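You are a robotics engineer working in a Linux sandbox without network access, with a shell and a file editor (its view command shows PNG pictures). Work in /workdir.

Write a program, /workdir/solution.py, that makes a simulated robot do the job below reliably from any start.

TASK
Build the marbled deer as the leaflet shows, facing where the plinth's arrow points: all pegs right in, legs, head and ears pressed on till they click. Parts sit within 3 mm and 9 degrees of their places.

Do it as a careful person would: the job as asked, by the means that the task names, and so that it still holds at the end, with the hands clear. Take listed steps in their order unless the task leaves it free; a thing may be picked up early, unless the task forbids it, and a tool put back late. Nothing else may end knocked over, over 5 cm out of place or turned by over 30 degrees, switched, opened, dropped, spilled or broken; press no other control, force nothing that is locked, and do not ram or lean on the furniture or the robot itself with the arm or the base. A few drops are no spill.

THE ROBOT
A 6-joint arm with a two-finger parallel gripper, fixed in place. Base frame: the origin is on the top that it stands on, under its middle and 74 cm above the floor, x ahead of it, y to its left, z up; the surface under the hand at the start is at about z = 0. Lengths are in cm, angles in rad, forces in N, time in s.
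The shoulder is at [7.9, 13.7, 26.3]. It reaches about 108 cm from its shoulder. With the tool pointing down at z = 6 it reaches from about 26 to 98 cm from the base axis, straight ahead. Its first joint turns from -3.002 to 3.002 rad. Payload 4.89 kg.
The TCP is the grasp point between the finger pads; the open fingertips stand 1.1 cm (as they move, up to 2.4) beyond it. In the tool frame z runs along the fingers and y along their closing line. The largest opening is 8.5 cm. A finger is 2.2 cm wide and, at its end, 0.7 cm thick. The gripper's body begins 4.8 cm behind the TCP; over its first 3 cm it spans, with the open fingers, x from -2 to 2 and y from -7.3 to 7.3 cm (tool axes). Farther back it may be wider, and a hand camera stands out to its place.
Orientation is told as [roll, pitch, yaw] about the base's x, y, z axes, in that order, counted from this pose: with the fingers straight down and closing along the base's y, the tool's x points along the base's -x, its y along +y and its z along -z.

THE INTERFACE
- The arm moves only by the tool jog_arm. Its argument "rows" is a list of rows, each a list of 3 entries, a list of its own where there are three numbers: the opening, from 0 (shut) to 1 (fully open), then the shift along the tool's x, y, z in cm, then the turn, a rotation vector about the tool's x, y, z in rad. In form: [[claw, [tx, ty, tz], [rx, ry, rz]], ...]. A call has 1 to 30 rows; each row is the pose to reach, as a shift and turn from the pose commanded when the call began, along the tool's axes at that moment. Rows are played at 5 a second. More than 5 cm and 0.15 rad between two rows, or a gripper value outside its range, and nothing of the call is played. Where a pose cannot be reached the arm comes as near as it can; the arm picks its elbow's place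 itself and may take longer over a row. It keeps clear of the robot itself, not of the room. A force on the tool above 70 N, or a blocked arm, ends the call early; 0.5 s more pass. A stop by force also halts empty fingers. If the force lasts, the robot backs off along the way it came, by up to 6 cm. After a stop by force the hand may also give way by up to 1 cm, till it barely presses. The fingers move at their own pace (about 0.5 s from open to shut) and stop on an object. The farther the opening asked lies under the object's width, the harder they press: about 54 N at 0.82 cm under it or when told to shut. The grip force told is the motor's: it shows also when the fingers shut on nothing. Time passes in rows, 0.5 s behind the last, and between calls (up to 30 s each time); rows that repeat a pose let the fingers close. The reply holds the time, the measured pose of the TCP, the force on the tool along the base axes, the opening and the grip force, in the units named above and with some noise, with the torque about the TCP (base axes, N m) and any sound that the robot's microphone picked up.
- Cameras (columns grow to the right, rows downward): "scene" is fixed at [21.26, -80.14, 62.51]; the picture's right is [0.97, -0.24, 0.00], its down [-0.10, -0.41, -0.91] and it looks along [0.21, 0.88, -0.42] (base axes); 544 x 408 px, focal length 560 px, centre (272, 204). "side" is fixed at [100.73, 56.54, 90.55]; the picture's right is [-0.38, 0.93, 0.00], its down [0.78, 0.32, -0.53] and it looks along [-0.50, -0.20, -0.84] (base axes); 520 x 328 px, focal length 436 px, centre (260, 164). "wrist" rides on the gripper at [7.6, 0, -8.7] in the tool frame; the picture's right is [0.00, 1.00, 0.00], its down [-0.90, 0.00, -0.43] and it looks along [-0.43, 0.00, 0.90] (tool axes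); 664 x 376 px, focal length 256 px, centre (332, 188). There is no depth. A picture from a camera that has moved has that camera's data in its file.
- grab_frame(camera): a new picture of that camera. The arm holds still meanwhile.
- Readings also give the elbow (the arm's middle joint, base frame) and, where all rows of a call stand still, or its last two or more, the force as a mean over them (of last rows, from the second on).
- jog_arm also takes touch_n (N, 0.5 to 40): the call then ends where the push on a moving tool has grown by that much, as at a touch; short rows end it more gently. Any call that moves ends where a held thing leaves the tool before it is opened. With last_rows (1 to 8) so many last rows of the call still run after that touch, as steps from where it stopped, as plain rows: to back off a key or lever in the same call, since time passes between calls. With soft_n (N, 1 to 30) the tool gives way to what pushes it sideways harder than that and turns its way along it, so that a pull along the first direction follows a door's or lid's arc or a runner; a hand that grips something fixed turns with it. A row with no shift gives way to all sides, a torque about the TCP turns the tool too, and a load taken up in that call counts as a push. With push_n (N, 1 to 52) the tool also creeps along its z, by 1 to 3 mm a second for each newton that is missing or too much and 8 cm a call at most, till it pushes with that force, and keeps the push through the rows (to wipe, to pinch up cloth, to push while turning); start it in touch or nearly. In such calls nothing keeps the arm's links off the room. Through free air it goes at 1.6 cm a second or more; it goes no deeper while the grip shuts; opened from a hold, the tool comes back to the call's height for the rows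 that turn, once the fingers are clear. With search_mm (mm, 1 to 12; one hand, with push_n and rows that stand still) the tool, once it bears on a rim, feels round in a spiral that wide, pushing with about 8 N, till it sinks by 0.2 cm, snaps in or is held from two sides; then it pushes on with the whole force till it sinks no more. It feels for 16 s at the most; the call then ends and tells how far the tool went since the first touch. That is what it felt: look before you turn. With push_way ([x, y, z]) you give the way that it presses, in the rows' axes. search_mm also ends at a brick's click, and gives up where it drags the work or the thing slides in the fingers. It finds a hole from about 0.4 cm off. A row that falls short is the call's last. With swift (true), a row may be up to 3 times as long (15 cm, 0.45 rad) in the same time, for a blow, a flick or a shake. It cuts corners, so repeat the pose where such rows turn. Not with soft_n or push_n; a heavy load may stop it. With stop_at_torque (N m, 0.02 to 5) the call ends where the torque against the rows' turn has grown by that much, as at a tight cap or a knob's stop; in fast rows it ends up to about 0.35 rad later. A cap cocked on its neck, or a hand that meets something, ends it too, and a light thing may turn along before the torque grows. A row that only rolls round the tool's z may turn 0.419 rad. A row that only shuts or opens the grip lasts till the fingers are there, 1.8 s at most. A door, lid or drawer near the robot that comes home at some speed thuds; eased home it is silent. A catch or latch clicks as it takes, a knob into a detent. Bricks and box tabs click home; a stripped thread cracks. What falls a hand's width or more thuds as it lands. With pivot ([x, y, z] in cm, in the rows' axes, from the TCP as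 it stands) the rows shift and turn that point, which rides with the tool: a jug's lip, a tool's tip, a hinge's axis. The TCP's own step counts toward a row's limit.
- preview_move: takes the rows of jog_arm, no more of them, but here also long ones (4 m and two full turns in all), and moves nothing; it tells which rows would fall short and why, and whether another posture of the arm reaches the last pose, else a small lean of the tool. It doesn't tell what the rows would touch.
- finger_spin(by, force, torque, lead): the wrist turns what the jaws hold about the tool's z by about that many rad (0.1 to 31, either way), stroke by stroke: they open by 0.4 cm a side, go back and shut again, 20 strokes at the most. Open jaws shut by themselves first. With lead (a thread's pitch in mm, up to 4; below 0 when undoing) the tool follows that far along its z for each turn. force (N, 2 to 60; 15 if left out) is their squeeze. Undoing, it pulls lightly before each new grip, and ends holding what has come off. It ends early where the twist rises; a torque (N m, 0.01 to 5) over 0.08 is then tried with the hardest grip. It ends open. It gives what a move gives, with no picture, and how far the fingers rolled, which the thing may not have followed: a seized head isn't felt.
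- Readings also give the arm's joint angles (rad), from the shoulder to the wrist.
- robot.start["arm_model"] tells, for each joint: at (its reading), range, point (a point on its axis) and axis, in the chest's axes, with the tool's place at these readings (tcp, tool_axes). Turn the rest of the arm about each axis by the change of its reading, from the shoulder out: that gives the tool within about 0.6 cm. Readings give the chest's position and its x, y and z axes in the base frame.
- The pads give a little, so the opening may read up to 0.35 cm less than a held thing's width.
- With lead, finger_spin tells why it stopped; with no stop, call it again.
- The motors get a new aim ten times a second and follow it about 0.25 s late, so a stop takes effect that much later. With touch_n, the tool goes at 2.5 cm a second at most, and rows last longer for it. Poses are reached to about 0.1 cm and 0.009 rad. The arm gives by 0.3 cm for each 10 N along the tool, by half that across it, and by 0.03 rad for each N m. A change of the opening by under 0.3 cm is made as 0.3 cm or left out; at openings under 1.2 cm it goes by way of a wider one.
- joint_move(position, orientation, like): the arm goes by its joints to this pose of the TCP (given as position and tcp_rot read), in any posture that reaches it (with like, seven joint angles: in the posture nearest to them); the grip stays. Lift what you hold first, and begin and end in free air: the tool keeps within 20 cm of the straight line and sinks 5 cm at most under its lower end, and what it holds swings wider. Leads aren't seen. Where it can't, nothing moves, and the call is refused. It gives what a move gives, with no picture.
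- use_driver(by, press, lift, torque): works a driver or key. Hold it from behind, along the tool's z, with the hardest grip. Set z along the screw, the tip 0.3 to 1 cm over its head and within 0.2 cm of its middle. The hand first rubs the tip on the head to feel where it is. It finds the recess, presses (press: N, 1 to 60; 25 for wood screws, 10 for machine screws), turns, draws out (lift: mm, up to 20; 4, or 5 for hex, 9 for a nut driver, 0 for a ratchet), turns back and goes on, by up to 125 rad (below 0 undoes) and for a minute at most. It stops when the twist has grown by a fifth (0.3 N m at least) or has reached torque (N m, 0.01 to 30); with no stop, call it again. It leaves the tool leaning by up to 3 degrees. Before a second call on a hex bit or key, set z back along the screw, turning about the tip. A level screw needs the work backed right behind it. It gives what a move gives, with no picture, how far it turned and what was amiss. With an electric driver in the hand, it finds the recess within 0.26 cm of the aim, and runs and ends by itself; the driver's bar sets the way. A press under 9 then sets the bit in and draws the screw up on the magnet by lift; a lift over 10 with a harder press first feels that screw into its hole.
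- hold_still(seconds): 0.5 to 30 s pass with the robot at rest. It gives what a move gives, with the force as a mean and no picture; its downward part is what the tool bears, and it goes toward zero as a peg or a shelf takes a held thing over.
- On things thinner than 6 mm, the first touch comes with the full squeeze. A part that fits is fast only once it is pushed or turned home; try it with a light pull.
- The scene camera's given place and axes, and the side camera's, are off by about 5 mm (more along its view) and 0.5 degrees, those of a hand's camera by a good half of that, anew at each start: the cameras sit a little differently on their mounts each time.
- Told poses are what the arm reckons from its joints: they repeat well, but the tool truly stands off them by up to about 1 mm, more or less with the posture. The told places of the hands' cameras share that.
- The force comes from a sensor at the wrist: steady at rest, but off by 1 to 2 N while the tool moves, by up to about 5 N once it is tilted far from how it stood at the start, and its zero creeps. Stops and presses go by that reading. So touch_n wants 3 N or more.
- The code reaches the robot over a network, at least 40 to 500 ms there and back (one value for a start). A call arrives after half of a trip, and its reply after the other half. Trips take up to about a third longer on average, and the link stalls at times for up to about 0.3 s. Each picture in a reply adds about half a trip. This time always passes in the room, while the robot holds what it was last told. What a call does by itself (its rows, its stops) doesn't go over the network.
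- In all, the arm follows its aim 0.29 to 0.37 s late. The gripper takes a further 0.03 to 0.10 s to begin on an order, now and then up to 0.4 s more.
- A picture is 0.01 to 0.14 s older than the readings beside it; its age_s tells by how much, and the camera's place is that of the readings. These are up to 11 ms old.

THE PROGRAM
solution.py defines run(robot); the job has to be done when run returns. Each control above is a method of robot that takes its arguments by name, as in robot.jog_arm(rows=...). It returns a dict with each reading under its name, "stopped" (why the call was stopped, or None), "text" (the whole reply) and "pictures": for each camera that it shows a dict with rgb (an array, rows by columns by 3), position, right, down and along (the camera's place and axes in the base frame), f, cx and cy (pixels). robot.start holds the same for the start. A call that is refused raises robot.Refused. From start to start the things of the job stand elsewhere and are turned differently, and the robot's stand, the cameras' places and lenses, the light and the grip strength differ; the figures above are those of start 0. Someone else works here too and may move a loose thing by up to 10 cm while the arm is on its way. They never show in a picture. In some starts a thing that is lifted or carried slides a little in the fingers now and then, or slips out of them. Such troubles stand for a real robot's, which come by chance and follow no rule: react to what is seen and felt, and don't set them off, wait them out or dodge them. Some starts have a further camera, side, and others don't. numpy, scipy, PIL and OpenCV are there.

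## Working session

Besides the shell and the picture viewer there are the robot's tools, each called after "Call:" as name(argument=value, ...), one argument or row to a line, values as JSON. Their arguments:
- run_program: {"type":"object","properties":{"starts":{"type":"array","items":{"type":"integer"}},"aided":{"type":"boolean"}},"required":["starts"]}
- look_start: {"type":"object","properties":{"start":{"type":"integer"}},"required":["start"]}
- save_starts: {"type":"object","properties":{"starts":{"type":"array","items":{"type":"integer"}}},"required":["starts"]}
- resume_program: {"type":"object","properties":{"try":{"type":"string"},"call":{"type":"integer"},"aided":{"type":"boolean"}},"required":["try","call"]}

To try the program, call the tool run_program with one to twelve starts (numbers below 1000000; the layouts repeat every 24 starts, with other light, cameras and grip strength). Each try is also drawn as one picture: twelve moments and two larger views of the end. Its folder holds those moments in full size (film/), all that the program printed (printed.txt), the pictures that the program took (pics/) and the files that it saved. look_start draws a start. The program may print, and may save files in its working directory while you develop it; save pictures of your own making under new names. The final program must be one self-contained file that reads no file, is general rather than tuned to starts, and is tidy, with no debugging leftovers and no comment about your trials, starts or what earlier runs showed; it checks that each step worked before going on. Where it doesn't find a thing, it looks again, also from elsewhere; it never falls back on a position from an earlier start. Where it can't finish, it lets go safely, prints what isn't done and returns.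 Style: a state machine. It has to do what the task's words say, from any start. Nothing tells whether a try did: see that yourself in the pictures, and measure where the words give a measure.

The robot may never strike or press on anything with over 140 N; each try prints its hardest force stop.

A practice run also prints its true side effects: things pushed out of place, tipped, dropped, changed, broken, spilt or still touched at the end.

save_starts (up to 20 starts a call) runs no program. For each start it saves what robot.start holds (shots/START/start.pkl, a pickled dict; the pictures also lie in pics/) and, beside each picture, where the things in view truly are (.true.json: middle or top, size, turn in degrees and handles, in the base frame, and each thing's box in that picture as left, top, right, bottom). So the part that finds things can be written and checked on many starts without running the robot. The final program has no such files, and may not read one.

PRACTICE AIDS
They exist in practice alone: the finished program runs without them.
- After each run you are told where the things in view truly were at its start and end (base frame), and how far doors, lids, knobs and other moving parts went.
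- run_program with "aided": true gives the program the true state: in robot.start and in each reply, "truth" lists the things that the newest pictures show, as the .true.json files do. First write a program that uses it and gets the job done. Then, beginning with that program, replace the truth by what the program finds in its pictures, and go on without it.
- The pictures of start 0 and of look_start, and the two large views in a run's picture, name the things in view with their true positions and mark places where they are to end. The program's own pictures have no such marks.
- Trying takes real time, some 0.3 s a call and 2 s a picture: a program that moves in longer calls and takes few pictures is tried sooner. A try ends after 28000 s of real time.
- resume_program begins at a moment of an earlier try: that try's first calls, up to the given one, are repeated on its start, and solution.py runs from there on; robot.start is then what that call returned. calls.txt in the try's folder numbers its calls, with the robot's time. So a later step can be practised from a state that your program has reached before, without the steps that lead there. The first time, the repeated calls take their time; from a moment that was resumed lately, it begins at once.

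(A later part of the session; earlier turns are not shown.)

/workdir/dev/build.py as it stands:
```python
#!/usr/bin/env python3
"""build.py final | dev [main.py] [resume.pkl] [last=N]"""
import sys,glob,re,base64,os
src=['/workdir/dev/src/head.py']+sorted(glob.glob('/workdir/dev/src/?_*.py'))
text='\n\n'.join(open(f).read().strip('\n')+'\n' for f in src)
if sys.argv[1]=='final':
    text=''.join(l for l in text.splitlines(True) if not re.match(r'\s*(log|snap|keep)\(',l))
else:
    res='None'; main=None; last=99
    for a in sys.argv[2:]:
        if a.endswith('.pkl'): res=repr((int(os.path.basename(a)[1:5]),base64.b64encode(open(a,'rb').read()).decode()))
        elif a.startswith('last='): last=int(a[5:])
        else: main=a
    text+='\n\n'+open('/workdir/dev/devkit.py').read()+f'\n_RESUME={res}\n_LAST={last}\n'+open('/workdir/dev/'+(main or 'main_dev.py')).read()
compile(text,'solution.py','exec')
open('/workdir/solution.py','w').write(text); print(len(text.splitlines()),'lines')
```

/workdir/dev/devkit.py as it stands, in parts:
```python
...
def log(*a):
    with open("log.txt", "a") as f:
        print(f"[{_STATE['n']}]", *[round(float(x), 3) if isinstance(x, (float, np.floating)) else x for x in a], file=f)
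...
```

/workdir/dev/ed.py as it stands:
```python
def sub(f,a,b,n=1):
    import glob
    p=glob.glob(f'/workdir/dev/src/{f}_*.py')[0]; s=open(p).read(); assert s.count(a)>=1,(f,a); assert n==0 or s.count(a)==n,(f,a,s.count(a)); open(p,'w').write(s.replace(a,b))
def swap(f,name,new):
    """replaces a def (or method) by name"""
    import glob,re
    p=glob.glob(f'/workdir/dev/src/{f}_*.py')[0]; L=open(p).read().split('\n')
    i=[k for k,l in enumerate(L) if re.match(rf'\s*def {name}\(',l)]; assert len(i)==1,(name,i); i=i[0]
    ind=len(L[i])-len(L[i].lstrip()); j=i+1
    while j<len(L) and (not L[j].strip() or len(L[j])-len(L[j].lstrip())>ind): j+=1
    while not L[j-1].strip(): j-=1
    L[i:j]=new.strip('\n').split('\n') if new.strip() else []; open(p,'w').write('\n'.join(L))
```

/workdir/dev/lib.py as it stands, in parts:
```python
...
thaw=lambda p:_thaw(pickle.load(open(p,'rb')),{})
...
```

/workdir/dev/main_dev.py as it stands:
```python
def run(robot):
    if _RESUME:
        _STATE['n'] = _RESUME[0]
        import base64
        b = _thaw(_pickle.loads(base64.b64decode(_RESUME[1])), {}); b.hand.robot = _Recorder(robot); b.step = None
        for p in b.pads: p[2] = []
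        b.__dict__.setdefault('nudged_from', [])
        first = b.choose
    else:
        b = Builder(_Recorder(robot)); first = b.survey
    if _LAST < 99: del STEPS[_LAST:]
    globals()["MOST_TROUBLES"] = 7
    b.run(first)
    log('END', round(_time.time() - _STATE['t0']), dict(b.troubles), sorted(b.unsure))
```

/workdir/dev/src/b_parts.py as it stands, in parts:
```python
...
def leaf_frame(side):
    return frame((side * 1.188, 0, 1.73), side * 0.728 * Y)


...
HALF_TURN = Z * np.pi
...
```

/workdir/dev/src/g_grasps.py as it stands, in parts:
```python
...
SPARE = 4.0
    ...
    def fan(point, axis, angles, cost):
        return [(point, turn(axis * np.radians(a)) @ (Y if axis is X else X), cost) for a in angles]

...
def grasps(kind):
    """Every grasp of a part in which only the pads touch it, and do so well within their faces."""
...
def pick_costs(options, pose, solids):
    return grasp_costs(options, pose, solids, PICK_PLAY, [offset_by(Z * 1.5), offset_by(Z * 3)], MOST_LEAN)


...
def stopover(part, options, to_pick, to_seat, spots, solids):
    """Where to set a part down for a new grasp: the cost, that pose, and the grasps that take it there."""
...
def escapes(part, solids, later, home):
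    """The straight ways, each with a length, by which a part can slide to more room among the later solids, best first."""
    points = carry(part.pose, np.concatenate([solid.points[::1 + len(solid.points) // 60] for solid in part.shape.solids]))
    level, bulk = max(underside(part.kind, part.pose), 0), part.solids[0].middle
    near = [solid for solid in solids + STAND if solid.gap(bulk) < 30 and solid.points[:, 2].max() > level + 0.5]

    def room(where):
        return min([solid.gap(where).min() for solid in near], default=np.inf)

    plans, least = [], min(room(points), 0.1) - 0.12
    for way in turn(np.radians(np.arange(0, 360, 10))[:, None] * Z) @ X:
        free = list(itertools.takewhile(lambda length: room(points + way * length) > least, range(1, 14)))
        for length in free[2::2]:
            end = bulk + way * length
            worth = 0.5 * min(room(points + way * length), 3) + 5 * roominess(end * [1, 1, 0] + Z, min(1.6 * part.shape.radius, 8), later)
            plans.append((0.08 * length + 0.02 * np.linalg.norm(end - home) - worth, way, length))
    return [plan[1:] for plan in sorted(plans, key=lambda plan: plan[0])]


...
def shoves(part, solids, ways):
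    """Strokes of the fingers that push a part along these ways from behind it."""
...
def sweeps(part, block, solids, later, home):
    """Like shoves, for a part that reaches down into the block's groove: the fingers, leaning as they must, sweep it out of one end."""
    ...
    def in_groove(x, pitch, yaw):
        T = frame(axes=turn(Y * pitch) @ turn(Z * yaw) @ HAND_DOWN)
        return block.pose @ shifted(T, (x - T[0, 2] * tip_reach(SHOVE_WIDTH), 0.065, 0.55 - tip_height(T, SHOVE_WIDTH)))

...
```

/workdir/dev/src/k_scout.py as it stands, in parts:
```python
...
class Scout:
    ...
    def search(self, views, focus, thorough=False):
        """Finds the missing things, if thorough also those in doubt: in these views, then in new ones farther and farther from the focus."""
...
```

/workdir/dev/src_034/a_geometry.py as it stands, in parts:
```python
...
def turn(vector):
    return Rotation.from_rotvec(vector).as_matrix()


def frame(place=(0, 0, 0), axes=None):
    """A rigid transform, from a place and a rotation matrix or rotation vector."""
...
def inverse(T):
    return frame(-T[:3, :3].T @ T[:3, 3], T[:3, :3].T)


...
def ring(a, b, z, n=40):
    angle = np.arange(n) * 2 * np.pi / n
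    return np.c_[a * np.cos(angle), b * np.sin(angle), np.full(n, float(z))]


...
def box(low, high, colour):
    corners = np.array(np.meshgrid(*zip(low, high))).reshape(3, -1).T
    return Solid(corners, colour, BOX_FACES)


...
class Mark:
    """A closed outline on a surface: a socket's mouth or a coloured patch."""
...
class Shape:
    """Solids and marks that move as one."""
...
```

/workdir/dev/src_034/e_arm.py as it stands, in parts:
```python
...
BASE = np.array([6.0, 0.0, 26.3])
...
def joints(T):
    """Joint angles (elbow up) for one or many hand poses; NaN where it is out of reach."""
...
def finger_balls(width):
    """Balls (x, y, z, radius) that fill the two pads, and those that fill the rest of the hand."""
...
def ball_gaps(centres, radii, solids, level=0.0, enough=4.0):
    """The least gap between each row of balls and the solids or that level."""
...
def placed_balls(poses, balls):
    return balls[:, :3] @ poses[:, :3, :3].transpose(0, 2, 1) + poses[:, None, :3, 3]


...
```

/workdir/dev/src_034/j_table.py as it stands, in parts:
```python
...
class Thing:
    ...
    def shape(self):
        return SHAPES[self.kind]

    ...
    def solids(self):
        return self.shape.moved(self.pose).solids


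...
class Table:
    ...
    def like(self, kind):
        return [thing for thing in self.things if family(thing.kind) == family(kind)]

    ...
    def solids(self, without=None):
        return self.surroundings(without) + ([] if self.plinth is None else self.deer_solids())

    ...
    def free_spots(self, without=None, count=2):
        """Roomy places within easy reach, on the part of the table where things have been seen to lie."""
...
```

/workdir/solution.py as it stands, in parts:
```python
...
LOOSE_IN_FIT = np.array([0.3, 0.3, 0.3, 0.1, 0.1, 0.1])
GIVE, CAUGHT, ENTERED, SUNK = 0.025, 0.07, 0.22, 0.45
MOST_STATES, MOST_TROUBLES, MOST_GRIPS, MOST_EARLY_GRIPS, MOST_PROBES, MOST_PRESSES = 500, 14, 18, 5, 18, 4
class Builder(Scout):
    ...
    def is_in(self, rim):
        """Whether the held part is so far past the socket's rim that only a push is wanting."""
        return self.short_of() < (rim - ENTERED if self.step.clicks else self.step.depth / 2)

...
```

```bash
cd /workdir; awk -F'[][]' '$2>=1235 && $2<=1302' runs/037_start165/log.txt | cut -c1-200; awk -F'[][]' '$2>=1248 && $2<=1292' runs/037_start165/calls.log | cut -c1-170; echo; awk -F'[][]' '$2>=1465 && $2<=1560' runs/037_start165/log.txt | cut -c1-200
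```

```text
[1235] gripped -0.079
[1237] in hand 0.906 0.933 0.028 [ 0.06  0.06  0.04  0.   -0.    0.01] [ 0.08  0.06  0.05 -0.   -0.02  0.  ]
[1244] in hand 0.912 0.942 0.026 [ 0.06  0.05  0.05  0.01 -0.    0.01] [ 0.08  0.06  0.06  0.   -0.03  0.01]
[1244] deer 0.699 2106.0 [-0.002 -0.057 -0.04  -0.001 -0.004  0.007]
[1248] in hand 0.79 0.868 0.079 [ 0.05  0.03  0.04  0.01 -0.    0.02] [ 0.08  0.05  0.05  0.01 -0.01  0.01]
[1248] deer 0.701 3272.0 [ 0.002 -0.05  -0.015 -0.001 -0.004  0.011]
[1253] touch 3.5 0.94 [-0.414 -0.864  3.209]
[1257] touch 4.2 0.892 [-0.209 -0.433  0.51 ]
[1260] touch 5 0.9 [-0.172 -0.941  1.68 ]
[1264] touch 6.5 0.853 [-0.442 -1.703 -0.301]
[1267] touch 8 0.824 [ 0.629 -4.519  1.163]
[1269] probe [-0.17 -0.02  0.17 -0.01  0.04  0.01]
[1274] touch 3.5 0.854 [ 0.19  -1.7    0.091]
[1277] touch 4.2 0.874 [ 0.194 -2.09   1.651]
[1281] touch 5 0.844 [-0.516 -1.79   0.489]
[1284] touch 6.5 0.825 [ 0.333 -3.132  0.102]
[1287] touch 8 0.717 [-0.709 -7.929  1.43 ]
[1289]    !  ['heard: thud']
[1296] CHECK muzzle 0.151 153.0 [-0.06  -0.05  -0.022 -0.015  0.01  -0.007] deer 0.812
[1299] CHECK muzzle 0.106 248.0 [-0.023 -0.118  0.033 -0.058  0.011  0.006] deer 0.83
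[1302] CHECK muzzle 0.137 291.0 [-0.015 -0.119  0.003 -0.064  0.016  0.016] deer 0.826
[1302] TROUBLE check the muzzle is not in its place
[1249] t=3167.7 jog_arm 1  p=[6.69, 62.42, 17.5] F=[-0.4, 0.7, 0.3] M=[-0.1, -0.04, 0.01] w=3.56 g=54.7  
[1250] t=3169.1 jog_arm 1  p=[6.6, 62.55, 17.5] F=[-0.6, 0.0, 0.1] M=[0.0, -0.08, 0.03] w=3.56 g=54.7  
[1251] t=3170.8 jog_arm 3  p=[6.6, 62.56, 17.5] F=[-0.45, 0.04, 0.05] M=[0.02, -0.07, 0.03] w=3.56 g=54.7  
[1252] t=3175.0 jog_arm 29 {'touch_n': 3.5} p=[7.59, 62.46, 17.62] F=[-0.6, 0.6, 1.8] M=[0.0, -0.01, 0.05] w=3.56 g=54.3 stopped in row 16: the force on the tool changed 
[1253] t=3176.7 jog_arm 3  p=[7.56, 62.47, 17.59] F=[-1.27, 0.53, 3.26] M=[-0.02, -0.05, 0.04] w=3.56 g=54.5  
[1254] t=3178.6 jog_arm 4  p=[6.62, 62.56, 17.49] F=[0.2, 0.0, 0.3] M=[0.02, 0.04, 0.04] w=3.56 g=54.6  
[1255] t=3179.9 jog_arm 1  p=[6.61, 62.57, 17.55] F=[0.6, 0.0, 0.5] M=[0.02, 0.12, 0.03] w=3.56 g=54.3  
[1256] t=3184.2 jog_arm 27 {'touch_n': 4.2} p=[7.61, 62.48, 17.63] F=[-1.2, 0.5, 0.3] M=[-0.05, -0.01, 0.01] w=3.56 g=54.7 stopped in row 17: the force on the tool change
[1257] t=3186.0 jog_arm 3  p=[7.61, 62.49, 17.62] F=[-0.86, 0.29, 0.56] M=[-0.06, -0.01, 0.01] w=3.56 g=54.4  
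[1258] t=3187.3 jog_arm 1  p=[7.61, 62.49, 17.62] F=[-0.7, 0.1, 0.6] M=[-0.01, 0.01, 0.02] w=3.56 g=54.8  
[1259] t=3189.5 jog_arm 15 {'touch_n': 5} p=[7.64, 62.46, 17.65] F=[-1.6, 0.5, 0.0] M=[-0.02, 0.0, 0.03] w=3.56 g=54.2 stopped in row 6: the force on the tool changed by 
[1260] t=3191.2 jog_arm 3  p=[7.6, 62.47, 17.63] F=[-1.37, 0.3, 1.73] M=[-0.02, -0.09, 0.02] w=3.56 g=54.5  
[1261] t=3193.2 jog_arm 4  p=[6.65, 62.58, 17.53] F=[-0.2, 0.1, -0.2] M=[0.01, -0.06, 0.03] w=3.56 g=54.6  
[1262] t=3194.6 jog_arm 1  p=[6.65, 62.55, 17.62] F=[0.3, 0.5, 0.3] M=[-0.04, 0.02, 0.01] w=3.56 g=54.5  
[1263] t=3199.1 jog_arm 27 {'touch_n': 6.5} p=[7.65, 62.5, 17.68] F=[-2.0, 1.0, -0.3] M=[-0.09, 0.02, 0.01] w=3.56 g=54.0 stopped in row 18: the force on the tool changed
[1264] t=3200.9 jog_arm 3  p=[7.65, 62.5, 17.68] F=[-2.1, 0.65, -0.25] M=[-0.02, 0.06, 0.04] w=3.56 g=54.7  
[1265] t=3202.3 jog_arm 1  p=[7.65, 62.5, 17.68] F=[-2.2, 0.7, -0.3] M=[-0.06, 0.0, 0.02] w=3.56 g=54.6  
[1266] t=3204.9 jog_arm 14 {'touch_n': 8} p=[7.7, 62.48, 17.71] F=[-5.4, 1.5, 0.0] M=[0.07, 0.14, 0.09] w=3.56 g=54.9 stopped in row 8: the force on the tool changed by a
[1267] t=3206.7 jog_arm 3  p=[7.68, 62.51, 17.69] F=[-5.01, -0.14, 1.21] M=[0.09, 0.04, 0.05] w=3.56 g=54.0  
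[1268] t=3208.1 jog_arm 1  p=[7.69, 62.51, 17.69] F=[-4.8, 0.1, 1.4] M=[0.03, 0.05, 0.02] w=3.56 g=54.7  
[1269] t=3210.1 jog_arm 4  p=[6.92, 62.5, 17.59] F=[0.2, 0.1, 0.6] M=[0.02, 0.05, 0.03] w=3.56 g=54.8  
[1270] t=3211.4 jog_arm 1  p=[6.95, 62.43, 17.7] F=[0.6, 0.2, 0.2] M=[-0.01, 0.07, 0.01] w=3.56 g=54.2  
[1271] t=3212.8 jog_arm 1  p=[6.68, 62.56, 17.59] F=[0.1, 0.4, 0.0] M=[-0.05, 0.02, 0.01] w=3.56 g=54.1  
[1272] t=3214.5 jog_arm 3  p=[6.68, 62.57, 17.6] F=[0.44, 0.25, 0.11] M=[-0.06, 0.07, 0.0] w=3.56 g=54.8  
[1273] t=3218.7 jog_arm 28 {'touch_n': 3.5} p=[7.65, 62.51, 17.67] F=[-1.4, 0.2, 0.2] M=[0.01, 0.0, 0.04] w=3.56 g=55.0 stopped in row 15: the force on the tool changed b
[1274] t=3220.5 jog_arm 3  p=[7.65, 62.51, 17.67] F=[-1.27, 0.23, 0.2] M=[0.03, -0.04, 0.04] w=3.56 g=54.3  
[1275] t=3221.8 jog_arm 1  p=[7.65, 62.51, 17.67] F=[-1.27, 0.18, 0.22] M=[0.02, -0.03, 0.04] w=3.56 g=54.3  
[1276] t=3223.8 jog_arm 14 {'touch_n': 4.2} p=[7.66, 62.5, 17.68] F=[-1.9, 0.5, -0.1] M=[0.0, 0.03, 0.04] w=3.56 g=55.1 stopped in row 5: the force on the tool changed by
[1277] t=3225.6 jog_arm 3  p=[7.63, 62.51, 17.65] F=[-1.66, 0.26, 1.76] M=[0.01, -0.07, 0.05] w=3.56 g=54.9  
[1278] t=3227.5 jog_arm 4  p=[6.72, 62.6, 17.56] F=[-0.2, 0.2, 0.5] M=[0.01, 0.0, 0.0] w=3.56 g=54.5  
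[1279] t=3228.9 jog_arm 1  p=[6.76, 62.61, 17.68] F=[0.3, 0.1, 0.7] M=[0.01, 0.07, 0.02] w=3.56 g=54.6  
[1280] t=3233.3 jog_arm 26 {'touch_n': 5} p=[7.66, 62.51, 17.67] F=[-1.4, 0.8, 0.5] M=[-0.07, 0.09, 0.01] w=3.56 g=54.2 stopped in row 17: the force on the tool changed b
[1281] t=3235.0 jog_arm 3  p=[7.66, 62.51, 17.67] F=[-1.29, 0.94, 0.6] M=[-0.05, 0.13, 0.02] w=3.56 g=54.2  
[1282] t=3236.4 jog_arm 1  p=[7.66, 62.51, 17.67] F=[-1.4, 0.8, 0.4] M=[-0.07, 0.06, 0.01] w=3.56 g=54.3  
[1283] t=3238.5 jog_arm 14 {'touch_n': 6.5} p=[7.69, 62.51, 17.69] F=[-2.6, 0.2, 0.2] M=[0.04, 0.03, 0.04] w=3.56 g=54.6 stopped in row 6: the force on the tool changed b
[1284] t=3240.3 jog_arm 3  p=[7.68, 62.52, 17.69] F=[-2.71, 0.23, 0.21] M=[0.04, 0.05, 0.05] w=3.56 g=54.0  
[1285] t=3241.7 jog_arm 1  p=[7.68, 62.52, 17.7] F=[-3.0, 0.1, 0.5] M=[0.05, 0.02, 0.05] w=3.56 g=54.7  
[1286] t=3244.6 jog_arm 14 {'touch_n': 8} p=[7.81, 62.54, 17.76] F=[-7.2, 1.0, 0.6] M=[-0.08, 0.07, 0.02] w=3.56 g=54.3 stopped in row 10: the force on the tool changed b
[1287] t=3246.3 jog_arm 3  p=[7.79, 62.53, 17.74] F=[-7.38, 1.74, 1.54] M=[-0.07, 0.06, 0.06] w=3.56 g=54.0  
[1288] t=3247.6 jog_arm 1  p=[7.79, 62.53, 17.74] F=[-7.4, 2.0, 1.9] M=[-0.09, 0.09, 0.05] w=3.56 g=54.0  
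[1289] t=3251.4 jog_arm 6  p=[7.71, 62.53, 17.73] F=[-0.71, 0.38, 0.17] M=[-0.04, -0.1, 0.02] w=4.4 g=0.1  ['heard: thud']
[1290] t=3252.9 jog_arm 2  p=[7.71, 62.53, 17.73] F=[-0.44, 0.35, 0.27] M=[-0.06, -0.05, 0.02] w=4.4 g=0.1  
[1291] t=3255.4 jog_arm 7  p=[6.62, 62.46, 21.42] F=[0.0, 0.1, 0.2] M=[0.0, 0.01, 0.01] w=4.4 g=0.1  

[1465] gripped -0.079
[1467] in hand 0.936 0.939 0.001 [-0.01  0.06 -0.    0.   -0.    0.01] [-0.    0.06 -0.01  0.   -0.03  0.01]
[1476] in hand 0.981 0.949 -0.03 [-0.    0.05 -0.    0.   -0.    0.01] [-0.01  0.06  0.    0.   -0.02  0.01]
[1476] deer 0.716 2080.0 [-0.046 -0.044 -0.014 -0.004 -0.001 -0.01 ]
[1480] in hand 0.869 0.877 0.006 [-0.01  0.04 -0.    0.01 -0.    0.02] [-0.01  0.05 -0.01  0.01 -0.02  0.02]
[1480] deer 0.712 3244.0 [-0.049 -0.047 -0.012 -0.004 -0.001 -0.01 ]
[1485] touch 3.5 -0.249 [ 0.335 -1.423  1.709]
[1493] CHECK muzzle 0.973 148.0 [-0.045  0.004 -0.162  0.007 -0.013 -0.002] deer 0.793
[1506] round deer 0.833 0.059 0.021
[1506] CHECK left arm 0.969 200.0 [-0.076 -0.062 -0.157  0.002  0.062 -0.023] deer 0.836
[1506] CHECK right arm 0.944 177.0 [-0.033  0.004 -0.165 -0.012  0.063 -0.021] deer 0.844
[1513] poked 0.202 [-1.5, 2.2, 2.0]
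[1520] CHECK right arm 0.962 170.0 [-0.127 -0.06  -0.17  -0.001  0.055 -0.006] deer 0.817
[1536] round deer 0.845 0.037 0.019
[1536] CHECK left arm 0.967 201.0 [-0.012 -0.062 -0.144  0.007  0.056 -0.032] deer 0.84
[1542] poked 0.222 [-0.8, 0.5, -1.4]
[1547] CHECK left arm 0.969 145.0 [-0.169 -0.262 -0.187 -0.012  0.056  0.007] deer 0.762
```

```bash
cd /workdir; awk -F'[][]' '$2>=1478 && $2<=1489' runs/037_start165/calls.log | cut -c1-170; ls runs/037_start165/s12* runs/037_start165/s14*; python3 - <<'E'
import cv2,numpy as np
d='/workdir/runs/037_start165/'
ims=[cv2.imread(d+n) for n in ['s1248_inhand.jpg','s1248_seat.jpg','s1480_inhand.jpg','s1480_seat.jpg']]
cv2.imwrite('/tmp/a.png',np.hstack(ims))
E
```

```text
[1478] t=3808.1 jog_arm 2  p=[6.46, 62.74, 17.51] F=[-0.7, 0.4, 0.8] M=[-0.03, -0.06, 0.02] w=3.56 g=55.1  
[1479] t=3809.5 jog_arm 1  p=[6.46, 62.74, 17.6] F=[-0.7, 0.6, 0.9] M=[-0.05, -0.04, 0.01] w=3.56 g=55.3  
[1481] t=3812.2 jog_arm 1  p=[6.62, 62.76, 17.49] F=[-0.4, 0.5, 0.6] M=[-0.05, -0.03, -0.01] w=3.56 g=54.7  
[1482] t=3813.6 jog_arm 1  p=[6.64, 62.63, 17.58] F=[-0.1, 0.1, 0.7] M=[0.01, 0.02, 0.01] w=3.56 g=55.7  
[1483] t=3815.3 jog_arm 3  p=[6.61, 62.64, 17.57] F=[-0.39, -0.06, 0.61] M=[0.05, -0.06, 0.04] w=3.56 g=55.1  
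[1484] t=3821.8 jog_arm 27 {'touch_n': 3.5} p=[8.76, 62.42, 17.58] F=[-1.9, -0.2, 2.1] M=[-0.05, -0.06, 0.0] w=3.56 g=54.8  
[1485] t=3823.7 jog_arm 3  p=[8.76, 62.42, 17.58] F=[-1.83, -0.22, 2.33] M=[-0.05, -0.07, 0.0] w=3.56 g=55.4  
[1486] t=3826.7 jog_arm 6  p=[8.76, 62.42, 17.55] F=[-0.95, 0.29, 1.03] M=[-0.04, -0.07, 0.01] w=4.44 g=0.1  
[1487] t=3828.1 jog_arm 2  p=[8.76, 62.42, 17.55] F=[-0.79, 0.28, 0.89] M=[-0.01, -0.03, 0.02] w=4.44 g=0.1  
[1488] t=3830.7 jog_arm 7  p=[7.39, 62.59, 21.27] F=[-0.8, 0.1, 0.6] M=[0.02, -0.1, 0.04] w=4.44 g=0.0  
runs/037_start165/s1219_check.jpg
runs/037_start165/s1225_inspect.jpg
runs/037_start165/s1228_pregrasp.jpg
runs/037_start165/s1237_inhand.jpg
runs/037_start165/s1244_inhand.jpg
runs/037_start165/s1244_seat.jpg
runs/037_start165/s1248_inhand.jpg
runs/037_start165/s1248_seat.jpg
runs/037_start165/s1296_check.jpg
runs/037_start165/s1299_check.jpg
runs/037_start165/s1400_check.jpg
runs/037_start165/s1429_inspect.jpg
runs/037_start165/s1432_pregrasp.jpg
runs/037_start165/s1439_inhand.jpg
runs/037_start165/s1442_inhand.jpg
runs/037_start165/s1454_inspect.jpg
runs/037_start165/s1458_pregrasp.jpg
runs/037_start165/s1467_inhand.jpg
runs/037_start165/s1476_inhand.jpg
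runs/037_start165/s1476_seat.jpg
runs/037_start165/s1480_inhand.jpg
runs/037_start165/s1480_seat.jpg
runs/037_start165/s1493_check.jpg
```

View /tmp/a.png

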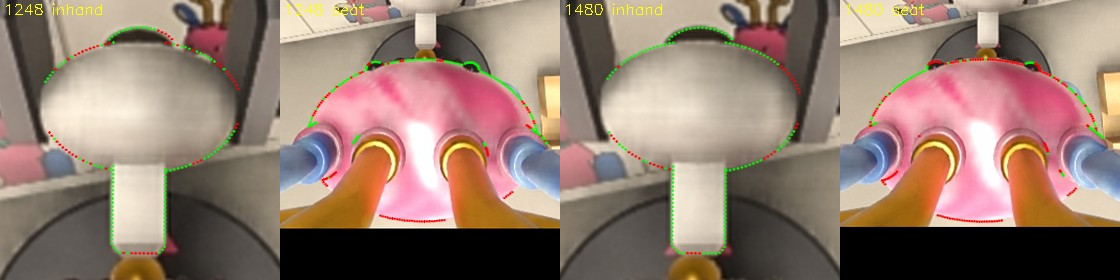

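```bash
cd /workdir; cat > /tmp/t12.py <<'E'
import glob,re
from collections import Counter
C=Counter()
for d in sorted(glob.glob('/workdir/runs/0[234][0-9]_*')):
    if d.split('/')[-1]<'027': continue
    step='';cur='';last=0
    for l in open(d+'/log.txt').read().split('\n')[:3000]:
        m=re.match(r'\[(\d+)\] (.*)',l)
        if not m: continue
        t=m[2]
        if t.startswith('====='): step=t[6:].split('  ')[0]
        if not any(k in step for k in ('arm','tail','muzzle')): continue
        if t.startswith('touch '):
            v=[float(x) for x in re.search(r'\[(.*)\]',t)[1].split()]
            last=float(t.split()[2]); cur+=f' {t.split()[1]}:{last:.2f}({v[0]:.0f},{v[1]:.0f},{v[2]:.0f})'
        if t.startswith('probe'): cur+=' |'
        if 'thud' in t and cur: cur+=' THUD'
        if t.startswith(('TROUBLE','CHECK')):
            if cur:
                C[step.split()[-1],cur.count(':')>1,last>.2]+=1
                if last>0.2 or '|' in cur or cur.count(':')>2: print(d[-12:-9].strip('/'),d[-3:],step[:9],cur[:260],'=>',t[:75])
            cur=''
print(sorted(C.items()))
E
python3 /tmp/t12.py
```

```text
027 132 right arm  3.5:1.31(0,-0,-0) 5:1.30(0,-0,-0) 6.5:1.31(1,-0,-0) 8:1.29(0,-0,-0) | 3.5:1.28(1,-0,-0) 5:1.27(1,-0,-0) 6.5:1.28(1,0,-0) 8:1.28(1,0,-0) | 3.5:1.36(1,0,0) 5:1.26(1,-0,-0) 6.5:1.26(1,0,-0) 8:1.26(1,0,-0) | 3.5:1.26(0,0,0) 5:1.26(1,0,0) 6.5:1.26(2,-1,0) 8:-0.02( => CHECK right arm 0.031 128.0 [ 0.033 -0.008 -0.014  0.017  0.004 -0.002] dee
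028 138 muzzle  3.5:1.37(0,-1,2) 5:1.04(0,-2,3) 6.5:0.90(-0,-2,3) 8:-0.21(0,-1,0) => CHECK muzzle 0.959 167.0 [-0.027  0.02  -0.076  0.03   0.012  0.014] deer 0
028 139 muzzle  3.5:1.09(-1,-1,3) 5:0.80(0,-1,4) 6.5:0.59(-0,0,-1) 8:-0.15(0,-1,-0) => CHECK muzzle 0.966 148.0 [-0.102  0.011 -0.06   0.018  0.008 -0.008] deer 0
028 140 tail  3.5:1.43(0,-1,0) 5:1.40(0,0,2) | 3.5:1.20(1,1,1) 5:0.79(-0,1,0) 6.5:-0.15(-2,6,2) => CHECK tail 0.971 89.0 [ 0.123 -0.05  -0.144 -0.028 -0.03   0.009] deer 0.86
028 141 muzzle  3.5:1.04(-0,-2,3) 5:0.75(-1,-1,3) 6.5:0.63(-1,0,1) 8:-0.15(-0,-0,1) => CHECK muzzle 0.964 149.0 [ 0.004 -0.003 -0.082  0.017 -0.006 -0.009] deer 0
028 143 right arm  3.5:1.36(0,-0,1) 5:1.19(2,-0,1) 6.5:0.20(2,0,2) 8:-0.09(7,-0,3) THUD => CHECK right arm 0.259 191.0 [-0.066 -0.128  0.13  -0.049  0.046  0.002] dee
028 143 muzzle  3.5:1.10(-0,-1,2) 5:0.53(1,-1,4) 6.5:-0.13(0,-2,5) THUD => CHECK muzzle 0.151 149.0 [-0.002 -0.04  -0.07  -0.013  0.005  0.051] deer 0
028 143 muzzle  3.5:1.12(-0,-0,2) 5:0.46(0,-1,4) 6.5:-0.16(0,-2,5) THUD => CHECK muzzle 0.063 166.0 [-0.013  0.089 -0.021  0.054  0.007  0.009] deer 0
028 143 muzzle  3.5:0.94(-1,-1,2) 5:0.27(-0,-2,4) 6.5:-0.14(-0,-2,4) THUD => CHECK muzzle 0.069 165.0 [-0.116  0.039 -0.004  0.045  0.003  0.012] deer 0
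028 143 muzzle  3.5:1.00(-0,-1,2) 5:0.26(-0,-1,4) 6.5:-0.16(-0,-2,5) THUD => CHECK muzzle 0.067 165.0 [ 0.016  0.07  -0.016  0.052 -0.014  0.032] deer 0
031 129 left arm  3.5:1.40(0,-0,0) 4.2:1.38(0,0,0) 5:1.38(-0,-0,0) 6.5:1.36(-0,-0,0) 8:1.30(-0,-0,0) | 3.5:1.26(1,-0,0) 4.2:1.26(1,-0,0) 5:1.25(1,-0,0) 6.5:1.24(1,-0,0) 8:1.22(1,0,-0) | 3.5:1.20(1,0,0) 4.2:1.20(1,-0,0) 5:1.19(1,-0,0) 6.5:1.19(1,-0,0) 8:1.18(1,0,0) | 3.5:1.17(1 => CHECK left arm 0.191 200.0 [ 0.22  -0.     0.142  0.028 -0.01  -0.032] deer
031 144 tail  3.5:1.44(0,-0,0) 4.2:1.43(-0,-0,0) | 3.5:1.35(0,0,0) 4.2:0.03(-1,1,-0) => CHECK tail 0.97 94.0 [ 0.007  0.024 -0.149 -0.046  0.026 -0.022] deer 0.839
031 145 tail  3.5:0.84(-0,1,2) 4.2:0.80(0,-0,-0) 5:0.78(-0,-0,-0) 6.5:0.75(0,0,-0) 8:-0.08(1,7,1) => CHECK tail 0.994 89.0 [-0.026 -0.026 -0.172 -0.049  0.027  0.019] deer 0.93
031 146 right arm  3.5:1.51(0,0,1) 4.2:1.39(-0,1,1) 5:-0.06(0,0,0) => CHECK right arm 0.977 200.0 [-0.155  0.099 -0.142 -0.006  0.06   0.059] dee
032 144 muzzle  3.5:0.62(-1,-1,2) 4.2:0.54(-1,-1,2) 5:-0.18(-1,-0,-0) => CHECK muzzle 0.996 165.0 [ 0.121 -0.282 -0.255  0.029 -0.009  0.016] deer 0
033 148 muzzle  3.5:0.82(-0,-0,1) 4.2:0.81(0,-0,1) 5:0.82(0,0,1) 6.5:0.78(-0,-2,1) 8:0.48(-0,-6,1) => CHECK muzzle 0.12 159.0 [-0.086  0.087 -0.107  0.01  -0.007  0.024] deer 0.
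033 148 muzzle  3.5:0.98(-0,-2,1) 4.2:0.72(0,-2,3) 5:0.71(0,-1,2) 6.5:-0.20(1,-1,0) => CHECK muzzle 0.981 161.0 [-0.082 -0.075 -0.122  0.019 -0.011 -0.041] deer 0
033 149 tail  3.5:1.60(-0,1,-0) 4.2:1.60(-0,1,-0) | 3.5:1.60(-0,0,-0) 4.2:1.60(0,1,-0) | 3.5:1.45(0,0,0) 4.2:1.39(0,1,0) 5:0.78(0,1,2) 6.5:0.75(0,1,-0) 8:0.69(1,1,-0) => CHECK tail 0.973 70.0 [ 0.134  0.588 -0.279 -0.04   0.008 -0.004] deer 0.91
033 170 tail  3.5:1.44(0,0,-0) 4.2:1.44(0,0,-1) | 3.5:0.59(-0,-0,0) 4.2:0.56(-0,-0,0) 5:0.41(-0,-2,-0) 6.5:-0.07(0,3,2) => CHECK tail 0.972 91.0 [-0.061 -0.024 -0.156 -0.036  0.005  0.048] deer 0.89
037 165 muzzle  3.5:0.94(-0,-1,3) 4.2:0.89(-0,-0,1) 5:0.90(-0,-1,2) 6.5:0.85(-0,-2,-0) 8:0.82(1,-5,1) | 3.5:0.85(0,-2,0) 4.2:0.87(0,-2,2) 5:0.84(-1,-2,0) 6.5:0.82(0,-3,0) 8:0.72(-1,-8,1) THUD => CHECK muzzle 0.151 153.0 [-0.06  -0.05  -0.022 -0.015  0.01  -0.007] deer 0
[(('arm', False, False), 73), (('arm', True, False), 10), (('arm', True, True), 1), (('muzzle', False, False), 30), (('muzzle', True, False), 14), (('muzzle', True, True), 2), (('tail', False, False), 33), (('tail', True, False), 6), (('tail', True, True), 1)]
```

```bash
cd /workdir; cat > /tmp/t13.py <<'E'
import glob,re
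for d in sorted(glob.glob('/workdir/runs/0[234][0-9]_*')):
    if d.split('/')[-1]<'027': continue
    step='';last=None
    for l in open(d+'/log.txt').read().split('\n')[:3000]:
        m=re.match(r'\[(\d+)\] (.*)',l)
        if not m: continue
        t=m[2]
        if t.startswith('====='): step=t[6:].split('  ')[0]
        if t.startswith('touch '): last=float(t.split()[2])
        if t.startswith(('TROUBLE','CHECK')):
            if last is not None and last>.2 and any(k in step for k in ('body','collar','antler')): print(d[-12:],step,last,t[:70])
            last=None
E
python3 /tmp/t13.py
cat > /tmp/e3.py <<'E'
from ed import *
sub('l','rim - ENTERED if self.step.clicks else self.step.depth / 2)','rim - ENTERED if self.step.clicks else HELD)')
sub('l','GIVE, CAUGHT, ENTERED, SUNK = 0.025, 0.07, 0.22, 0.45','GIVE, CAUGHT, ENTERED, HELD, SUNK = 0.025, 0.07, 0.22, 0.4, 0.45')
E
PYTHONPATH=dev python3 /tmp/e3.py
python3 -m pyflakes --version; python3 dev/build.py final
cat > dev/lint.py <<'E'
import ast,re,collections
src=open('/workdir/solution.py').read(); tree=ast.parse(src)
loads=collections.Counter(n.id for n in ast.walk(tree) if isinstance(n,ast.Name) and isinstance(n.ctx,ast.Load))
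attrs=collections.Counter(n.attr for n in ast.walk(tree) if isinstance(n,ast.Attribute) and isinstance(n.ctx,ast.Load))
for n in tree.body:
    names=[n.name] if isinstance(n,(ast.FunctionDef,ast.ClassDef)) else [x.id for x in ast.walk(n) if isinstance(x,ast.Name) and isinstance(x.ctx,ast.Store)] if isinstance(n,ast.Assign) else [a.asname or a.name for a in n.names] if isinstance(n,(ast.Import,ast.ImportFrom)) else []
    for x in names:
        if not loads[x] and x!='run': print('unused top',x,n.lineno)
    if isinstance(n,ast.ClassDef):
        for m in n.body:
            if isinstance(m,ast.FunctionDef) and not attrs[m.name] and not m.name.startswith('__'): print('unused method',n.name,m.name)
for n in ast.walk(tree):
    if isinstance(n,ast.Attribute) and isinstance(n.ctx,ast.Store) and not attrs[n.attr]: print('unused attr',n.attr,n.lineno)
    if isinstance(n,ast.FunctionDef):
        L={x.id for x in ast.walk(n) if isinstance(x,ast.Name) and isinstance(x.ctx,ast.Load)}
        for x in ast.walk(n):
            if isinstance(x,ast.Name) and isinstance(x.ctx,ast.Store) and x.id not in L and x.id!='_': print('unused local',n.name,x.id,x.lineno)
        for a in n.args.args:
            if a.arg not in L and a.arg!='self': print('unused arg',n.name,a.arg)
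import builtins
known=set(dir(builtins))|{x.id for x in ast.walk(tree) if isinstance(x,ast.Name) and isinstance(x.ctx,ast.Store)}|{x.name for x in ast.walk(tree) if isinstance(x,(ast.FunctionDef,ast.ClassDef,ast.ExceptHandler))}|{a.arg for a in ast.walk(tree) if isinstance(a,ast.arg)}|{a.asname or a.name for n in ast.walk(tree) if isinstance(n,(ast.Import,ast.ImportFrom)) for a in n.names}
print('undefined',set(loads)-known)
print('longest',max(map(len,src.splitlines())), sum(len(l)>150 for l in src.splitlines()))
print([l for l in src.splitlines() if re.search(r'\b(log|snap|keep|open|pickle|truth)\(',l)])
E
python3 dev/lint.py; cat dev/src/head.py
```

```text
037_start165 right antler 0.354 CHECK right antler 0.925 220.0 [ 0.053  0.03  -0.009  0.001  0.    -0.
2774 lines
unused local recognise gain 1583
undefined set()
longest 170 11
['    r, g, b = np.moveaxis(np.log(np.maximum(rgb, 0) + 0.06), -1, 0)', '        pattern = cv2.GaussianBlur(np.log(view.rgb[..., 1] + 0.15), (0, 0), 2)']
"""Builds the marbled deer on its plinth. Lengths are in cm, angles in rad, forces in N."""
import contextlib
import copy
import itertools
from collections import Counter, namedtuple
from functools import cached_property, lru_cache

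import cv2
import numpy as np
from scipy.sparse.csgraph import dijkstra
from scipy.spatial.transform import Rotation
python3.13: No module named pyflakes
```

```bash
cd /workdir; sed -n 1555,1600p solution.py; awk 'length>150{print NR": "$0}' solution.py; grep -n "#" solution.py | cut -c1-160
```

```text
            T = shifted(T, crossing([patch.view.pose[:3, 3] for patch in patches[:2]], middles) - middles[0])
        if underside(kind, T) > -0.5:
            yield sum(patch.gain(shape, T) for patch in patches) * (1.1 if T[2, 2] > 0.99 else 1), kind, T


def merit(match):
    """A match's score, with a little more for standing upright, as things mostly do."""
    return match.score + 0.05 * (match.pose[2, 2] > 0.99)


def differ(one, other):
    return one.kind != other.kind or apart(one.pose, other.pose)[1] > 0.5


def twins(match, kinds):
    """For an ear: the ears of these kinds, either face up, that have their leaf where it has."""
    if match.kind not in EAR_SIDES:
        return []
    leaf = match.pose @ leaf_frame(EAR_SIDES[match.kind])
    return [(kind, leaf @ frame(axes=flip) @ inverse(leaf_frame(EAR_SIDES[kind]))) for kind in kinds if kind in EAR_SIDES for flip in (0 * Z, HALF_TURN)]


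def recognise(kinds, place, views, screens, rests=resting_poses, tries=10, most_views=3, hints=()):
    """The things and poses that best explain what the views show at a place, best first."""
    patches = best_patches(place, max(SHAPES[kind].radius for kind in kinds) + 2.0, views, screens, most_views)
    if len(patches) < 2:
        return []
    views, chosen = [patch.view for patch in patches], [(hint.kind, hint.pose) for hint in hints]
    for gain, kind, T in sorted((g for kind in kinds for g in guesses(kind, place, patches, rests)), key=lambda guess: -guess[0]):
        alike = [other for name, other in chosen[len(hints):] if name == kind]
        if len(alike) < tries and len(chosen) < 2 * tries and all(apart(T, other)[1] > 0.45 for other in alike):
            chosen.append((kind, T))
    rough, windows = [], WIDE if kinds == ["block"] else (4, 3, 2, 1.5)
    matches = [judge(kind, refine(kind, T, views, screens, windows), patches) for kind, T in chosen]
    if matches:
        matches += [judge(kind, refine(kind, T, views, screens, windows), patches) for kind, T in twins(max(matches, key=merit), kinds)]
    for match in sorted(matches, key=merit, reverse=True):
        if len(rough) < 4 and sum(not differ(match, other) for other in rough) < 2:
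            rough.append(match)
    return sorted((judge(m.kind, refine(m.kind, m.pose, views, screens, (3,) + FINE), patches) for m in rough), key=merit, reverse=True)


# ---------------------------------------------------------------- finding things from afar

def find_dark_disc(views):
    """The place within reach at which the views most agree on a dark disc of the plinth's size, and their vote."""
330:     return Shape(rails + [box((-12, -1.5, 0), (12, 1.6, 0.4), "wood")], [Mark(ring(1.372, 1.372, 2.36, 24) + (side * 6, -3.19, 0), Z, "hole") for side in (-1, 1)])
1077:         return [((0, 0, 0.43), X, 0), (None, Y, SPARE)] + fan((0, 0, 0.43), Z, (25, 50, 130, 155), 0.5) + [((x, 1.2, 0.43), Z, SPARE) for x in (-1.3, 1.3)]
1079:         return ([((0.55, 0, 4.5), Y, 0), ((1.0, 0, 5.15), turn(Y * 0.43) @ X, 2)] + fan((0, 0, 1.9), Z, (0, 90), 1) + fan((0, 0, 1.9), Z, (25, 155), 2)
1081:                 + [(tine, turn(Y * slope) @ turn(Z * roll) @ X, SPARE) for tine, slope in (((1.75, 0, 4.03), 1.2), ((-0.15, 0, 5.41), -0.52)) for roll in (-0.8, 0, 0.8)])
1113:             pad, rest = (ball_gaps(placed_balls(np.array(hands), balls), balls[:, 3], shape.solids, -np.inf, 0.2) for balls in finger_balls(round(width + 0.1, 1)))
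1307:         for x, pitch, roll in itertools.product((way, -way, across, -across), np.linspace(-0.9, 0.9, 7), (-0.9, -0.6, -0.4, -0.2, 0, 0.2, 0.4, 0.6, 0.9)):
1574:     return [(kind, leaf @ frame(axes=flip) @ inverse(leaf_frame(EAR_SIDES[kind]))) for kind in kinds if kind in EAR_SIDES for flip in (0 * Z, HALF_TURN)]
1848:         merit = np.minimum(room, 10) + 0.3 * np.minimum(tall, 22) - 0.4 * np.maximum(np.abs(np.linalg.norm(spots[:, :2] - BASE[:2], axis=1) - 60) - 12, 0)
1939:         cost = 0.25 * np.abs(np.nan_to_num(joints(poses)) - joints(self.hand.aim)).max(1) + 0.15 * (distances - distance) + 1.5 * np.abs(slants - slant)
2264:         _, self.stop, self.options = stopover(part, options, pick_costs(options, part.lying, table.solids(part)), to_seat, table.free_spots(part), solids)
2294:         choices = [sweeps(part, block, solids, later, home) for block in table.like("block") if table.in_groove(part)] + [shoves(part, solids, self.ways)]
14:# ---------------------------------------------------------------- frames
65:# ---------------------------------------------------------------- convex solids
220:# ---------------------------------------------------------------- the parts
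221:# Each is modelled as it stands in the deer: z up, its front toward -y.
344:# A step puts a part of that kind at its seat on the part of an earlier step. It goes in along way, on a line
345:# through peg (both in the part's axes), for depth cm from where peg and socket meet; some parts click at the end.
365:# ---------------------------------------------------------------- pictures and edge fitting
639:# ---------------------------------------------------------------- the arm's shape and reach
907:# ---------------------------------------------------------------- driving the robot
1049:# ---------------------------------------------------------------- grasps
1051:# hand: the hand's pose in the part's axes; width: the part's width between the pads; centre: the point between them;
1052:# flush: whether the pads lie on flat faces
1352:# ---------------------------------------------------------------- recognising parts
1597:# ---------------------------------------------------------------- finding things from afar
1684:# For each main colour: the heights at which it is looked for, the least half width of such a thing, and how far it spreads.
1722:# ---------------------------------------------------------------- what is known of the table
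1872:# ---------------------------------------------------------------- looking round
1950:    # ------------------------------------------------------------ the fixtures
2065:    # ------------------------------------------------------------ the loose things
2170:# ---------------------------------------------------------------- the builder
2211:    # ------------------------------------------------------------ states
2498:    # ------------------------------------------------------------ holding a part
2624:    # ------------------------------------------------------------ fitting a part
2716:    # ------------------------------------------------------------ judging the deer
```

```bash
cd /workdir; cat > /tmp/e4.py <<'E'
from ed import *
sub('h','for gain, kind, T in sorted((g for','for _, kind, T in sorted((g for')
sub('b','''    return Shape(rails + [box((-12, -1.5, 0), (12, 1.6, 0.4), "wood")], [Mark(ring(1.372, 1.372, 2.36, 24) + (side * 6, -3.19, 0), Z, "hole") for side in (-1, 1)])''',
'''    holes = [Mark(ring(1.372, 1.372, 2.36, 24) + (side * 6, -3.19, 0), Z, "hole") for side in (-1, 1)]
    return Shape(rails + [box((-12, -1.5, 0), (12, 1.6, 0.4), "wood")], holes)''')
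sub('g','''        return [((0, 0, 0.43), X, 0), (None, Y, SPARE)] + fan((0, 0, 0.43), Z, (25, 50, 130, 155), 0.5) + [((x, 1.2, 0.43), Z, SPARE) for x in (-1.3, 1.3)]''',
'''        return ([((0, 0, 0.43), X, 0), (None, Y, SPARE)] + fan((0, 0, 0.43), Z, (25, 50, 130, 155), 0.5)
                + [((x, 1.2, 0.43), Z, SPARE) for x in (-1.3, 1.3)])''')
sub('g','''        return ([((0.55, 0, 4.5), Y, 0), ((1.0, 0, 5.15), turn(Y * 0.43) @ X, 2)] + fan((0, 0, 1.9), Z, (0, 90), 1) + fan((0, 0, 1.9), Z, (25, 155), 2)
                + fan(None, Y, (0, 105), SPARE) + fan((0, 0, -0.6), Z, (0, 90), SPARE) + fan((0, 0, 1.9), Z, (55, 125), SPARE)
                + [(tine, turn(Y * slope) @ turn(Z * roll) @ X, SPARE) for tine, slope in (((1.75, 0, 4.03), 1.2), ((-0.15, 0, 5.41), -0.52)) for roll in (-0.8, 0, 0.8)])''',
'''        stem, tines = (0, 0, 1.9), (((1.75, 0, 4.03), 1.2), ((-0.15, 0, 5.41), -0.52))
        return ([((0.55, 0, 4.5), Y, 0), ((1.0, 0, 5.15), turn(Y * 0.43) @ X, 2)] + fan(stem, Z, (0, 90), 1) + fan(stem, Z, (25, 155), 2)
                + fan(None, Y, (0, 105), SPARE) + fan((0, 0, -0.6), Z, (0, 90), SPARE) + fan(stem, Z, (55, 125), SPARE)
                + [(tine, turn(Y * slope) @ turn(Z * roll) @ X, SPARE) for tine, slope in tines for roll in (-0.8, 0, 0.8)])''')
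sub('g','''            pad, rest = (ball_gaps(placed_balls(np.array(hands), balls), balls[:, 3], shape.solids, -np.inf, 0.2) for balls in finger_balls(round(width + 0.1, 1)))''',
'''            pad, rest = (ball_gaps(placed_balls(np.array(hands), balls), balls[:, 3], shape.solids, -np.inf, 0.2)
                         for balls in finger_balls(round(width + 0.1, 1)))''')
sub('g','''        for x, pitch, roll in itertools.product((way, -way, across, -across), np.linspace(-0.9, 0.9, 7), (-0.9, -0.6, -0.4, -0.2, 0, 0.2, 0.4, 0.6, 0.9)):''',
'''        for x, pitch, roll in itertools.product((way, -way, across, -across), np.linspace(-0.9, 0.9, 7), rolls):''')
sub('g','''part.solids[0].middle
    for way, length in ways:
        across''','''part.solids[0].middle
    rolls = (-0.9, -0.6, -0.4, -0.2, 0, 0.2, 0.4, 0.6, 0.9)
    for way, length in ways:
        across''')
sub('h','''    return [(kind, leaf @ frame(axes=flip) @ inverse(leaf_frame(EAR_SIDES[kind]))) for kind in kinds if kind in EAR_SIDES for flip in (0 * Z, HALF_TURN)]''',
'''    return [(kind, leaf @ frame(axes=flip) @ inverse(leaf_frame(EAR_SIDES[kind])))
            for kind in kinds if kind in EAR_SIDES for flip in (0 * Z, HALF_TURN)]''')
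sub('j','''        merit = np.minimum(room, 10) + 0.3 * np.minimum(tall, 22) - 0.4 * np.maximum(np.abs(np.linalg.norm(spots[:, :2] - BASE[:2], axis=1) - 60) - 12, 0)''',
'''        awkward = np.maximum(np.abs(np.linalg.norm(spots[:, :2] - BASE[:2], axis=1) - 60) - 12, 0)
        merit = np.minimum(room, 10) + 0.3 * np.minimum(tall, 22) - 0.4 * awkward''')
sub('k','''        cost = 0.25 * np.abs(np.nan_to_num(joints(poses)) - joints(self.hand.aim)).max(1) + 0.15 * (distances - distance) + 1.5 * np.abs(slants - slant)''',
'''        swing = np.abs(np.nan_to_num(joints(poses)) - joints(self.hand.aim)).max(1)
        cost = 0.25 * swing + 0.15 * (distances - distance) + 1.5 * np.abs(slants - slant)''')
sub('l','''        _, self.stop, self.options = stopover(part, options, pick_costs(options, part.lying, table.solids(part)), to_seat, table.free_spots(part), solids)''',
'''        to_pick = pick_costs(options, part.lying, table.solids(part))
        _, self.stop, self.options = stopover(part, options, to_pick, to_seat, table.free_spots(part), solids)''')
sub('l','''        choices = [sweeps(part, block, solids, later, home) for block in table.like("block") if table.in_groove(part)] + [shoves(part, solids, self.ways)]''',
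'''        choices = [sweeps(part, block, solids, later, home) for block in table.like("block") if table.in_groove(part)]
        choices.append(shoves(part, solids, self.ways))''')
E
PYTHONPATH=dev python3 /tmp/e4.py; python3 dev/build.py final; python3 dev/lint.py; cp -r dev/src dev/src_038; python3 dev/build.py dev; cat > /tmp/t14.py <<'E'
exec(open('/workdir/dev/lib.py').read())
b=thaw('/workdir/runs/036_start165/k0762_left_ear.pkl')
for k in ('antler','collar'): print(k,len(grasps(k)))
print(b.table.free_spots()[:2])
E
python3 /tmp/t14.py
```

```text
2784 lines
undefined set()
longest 149 0
['    r, g, b = np.moveaxis(np.log(np.maximum(rgb, 0) + 0.06), -1, 0)', '        pattern = cv2.GaussianBlur(np.log(view.rgb[..., 1] + 0.15), (0, 0), 2)']
2920 lines
antler 12820
collar 18160
[array([40.653, 43.278,  0.   ]), array([30.653, 41.278,  0.   ])]
```

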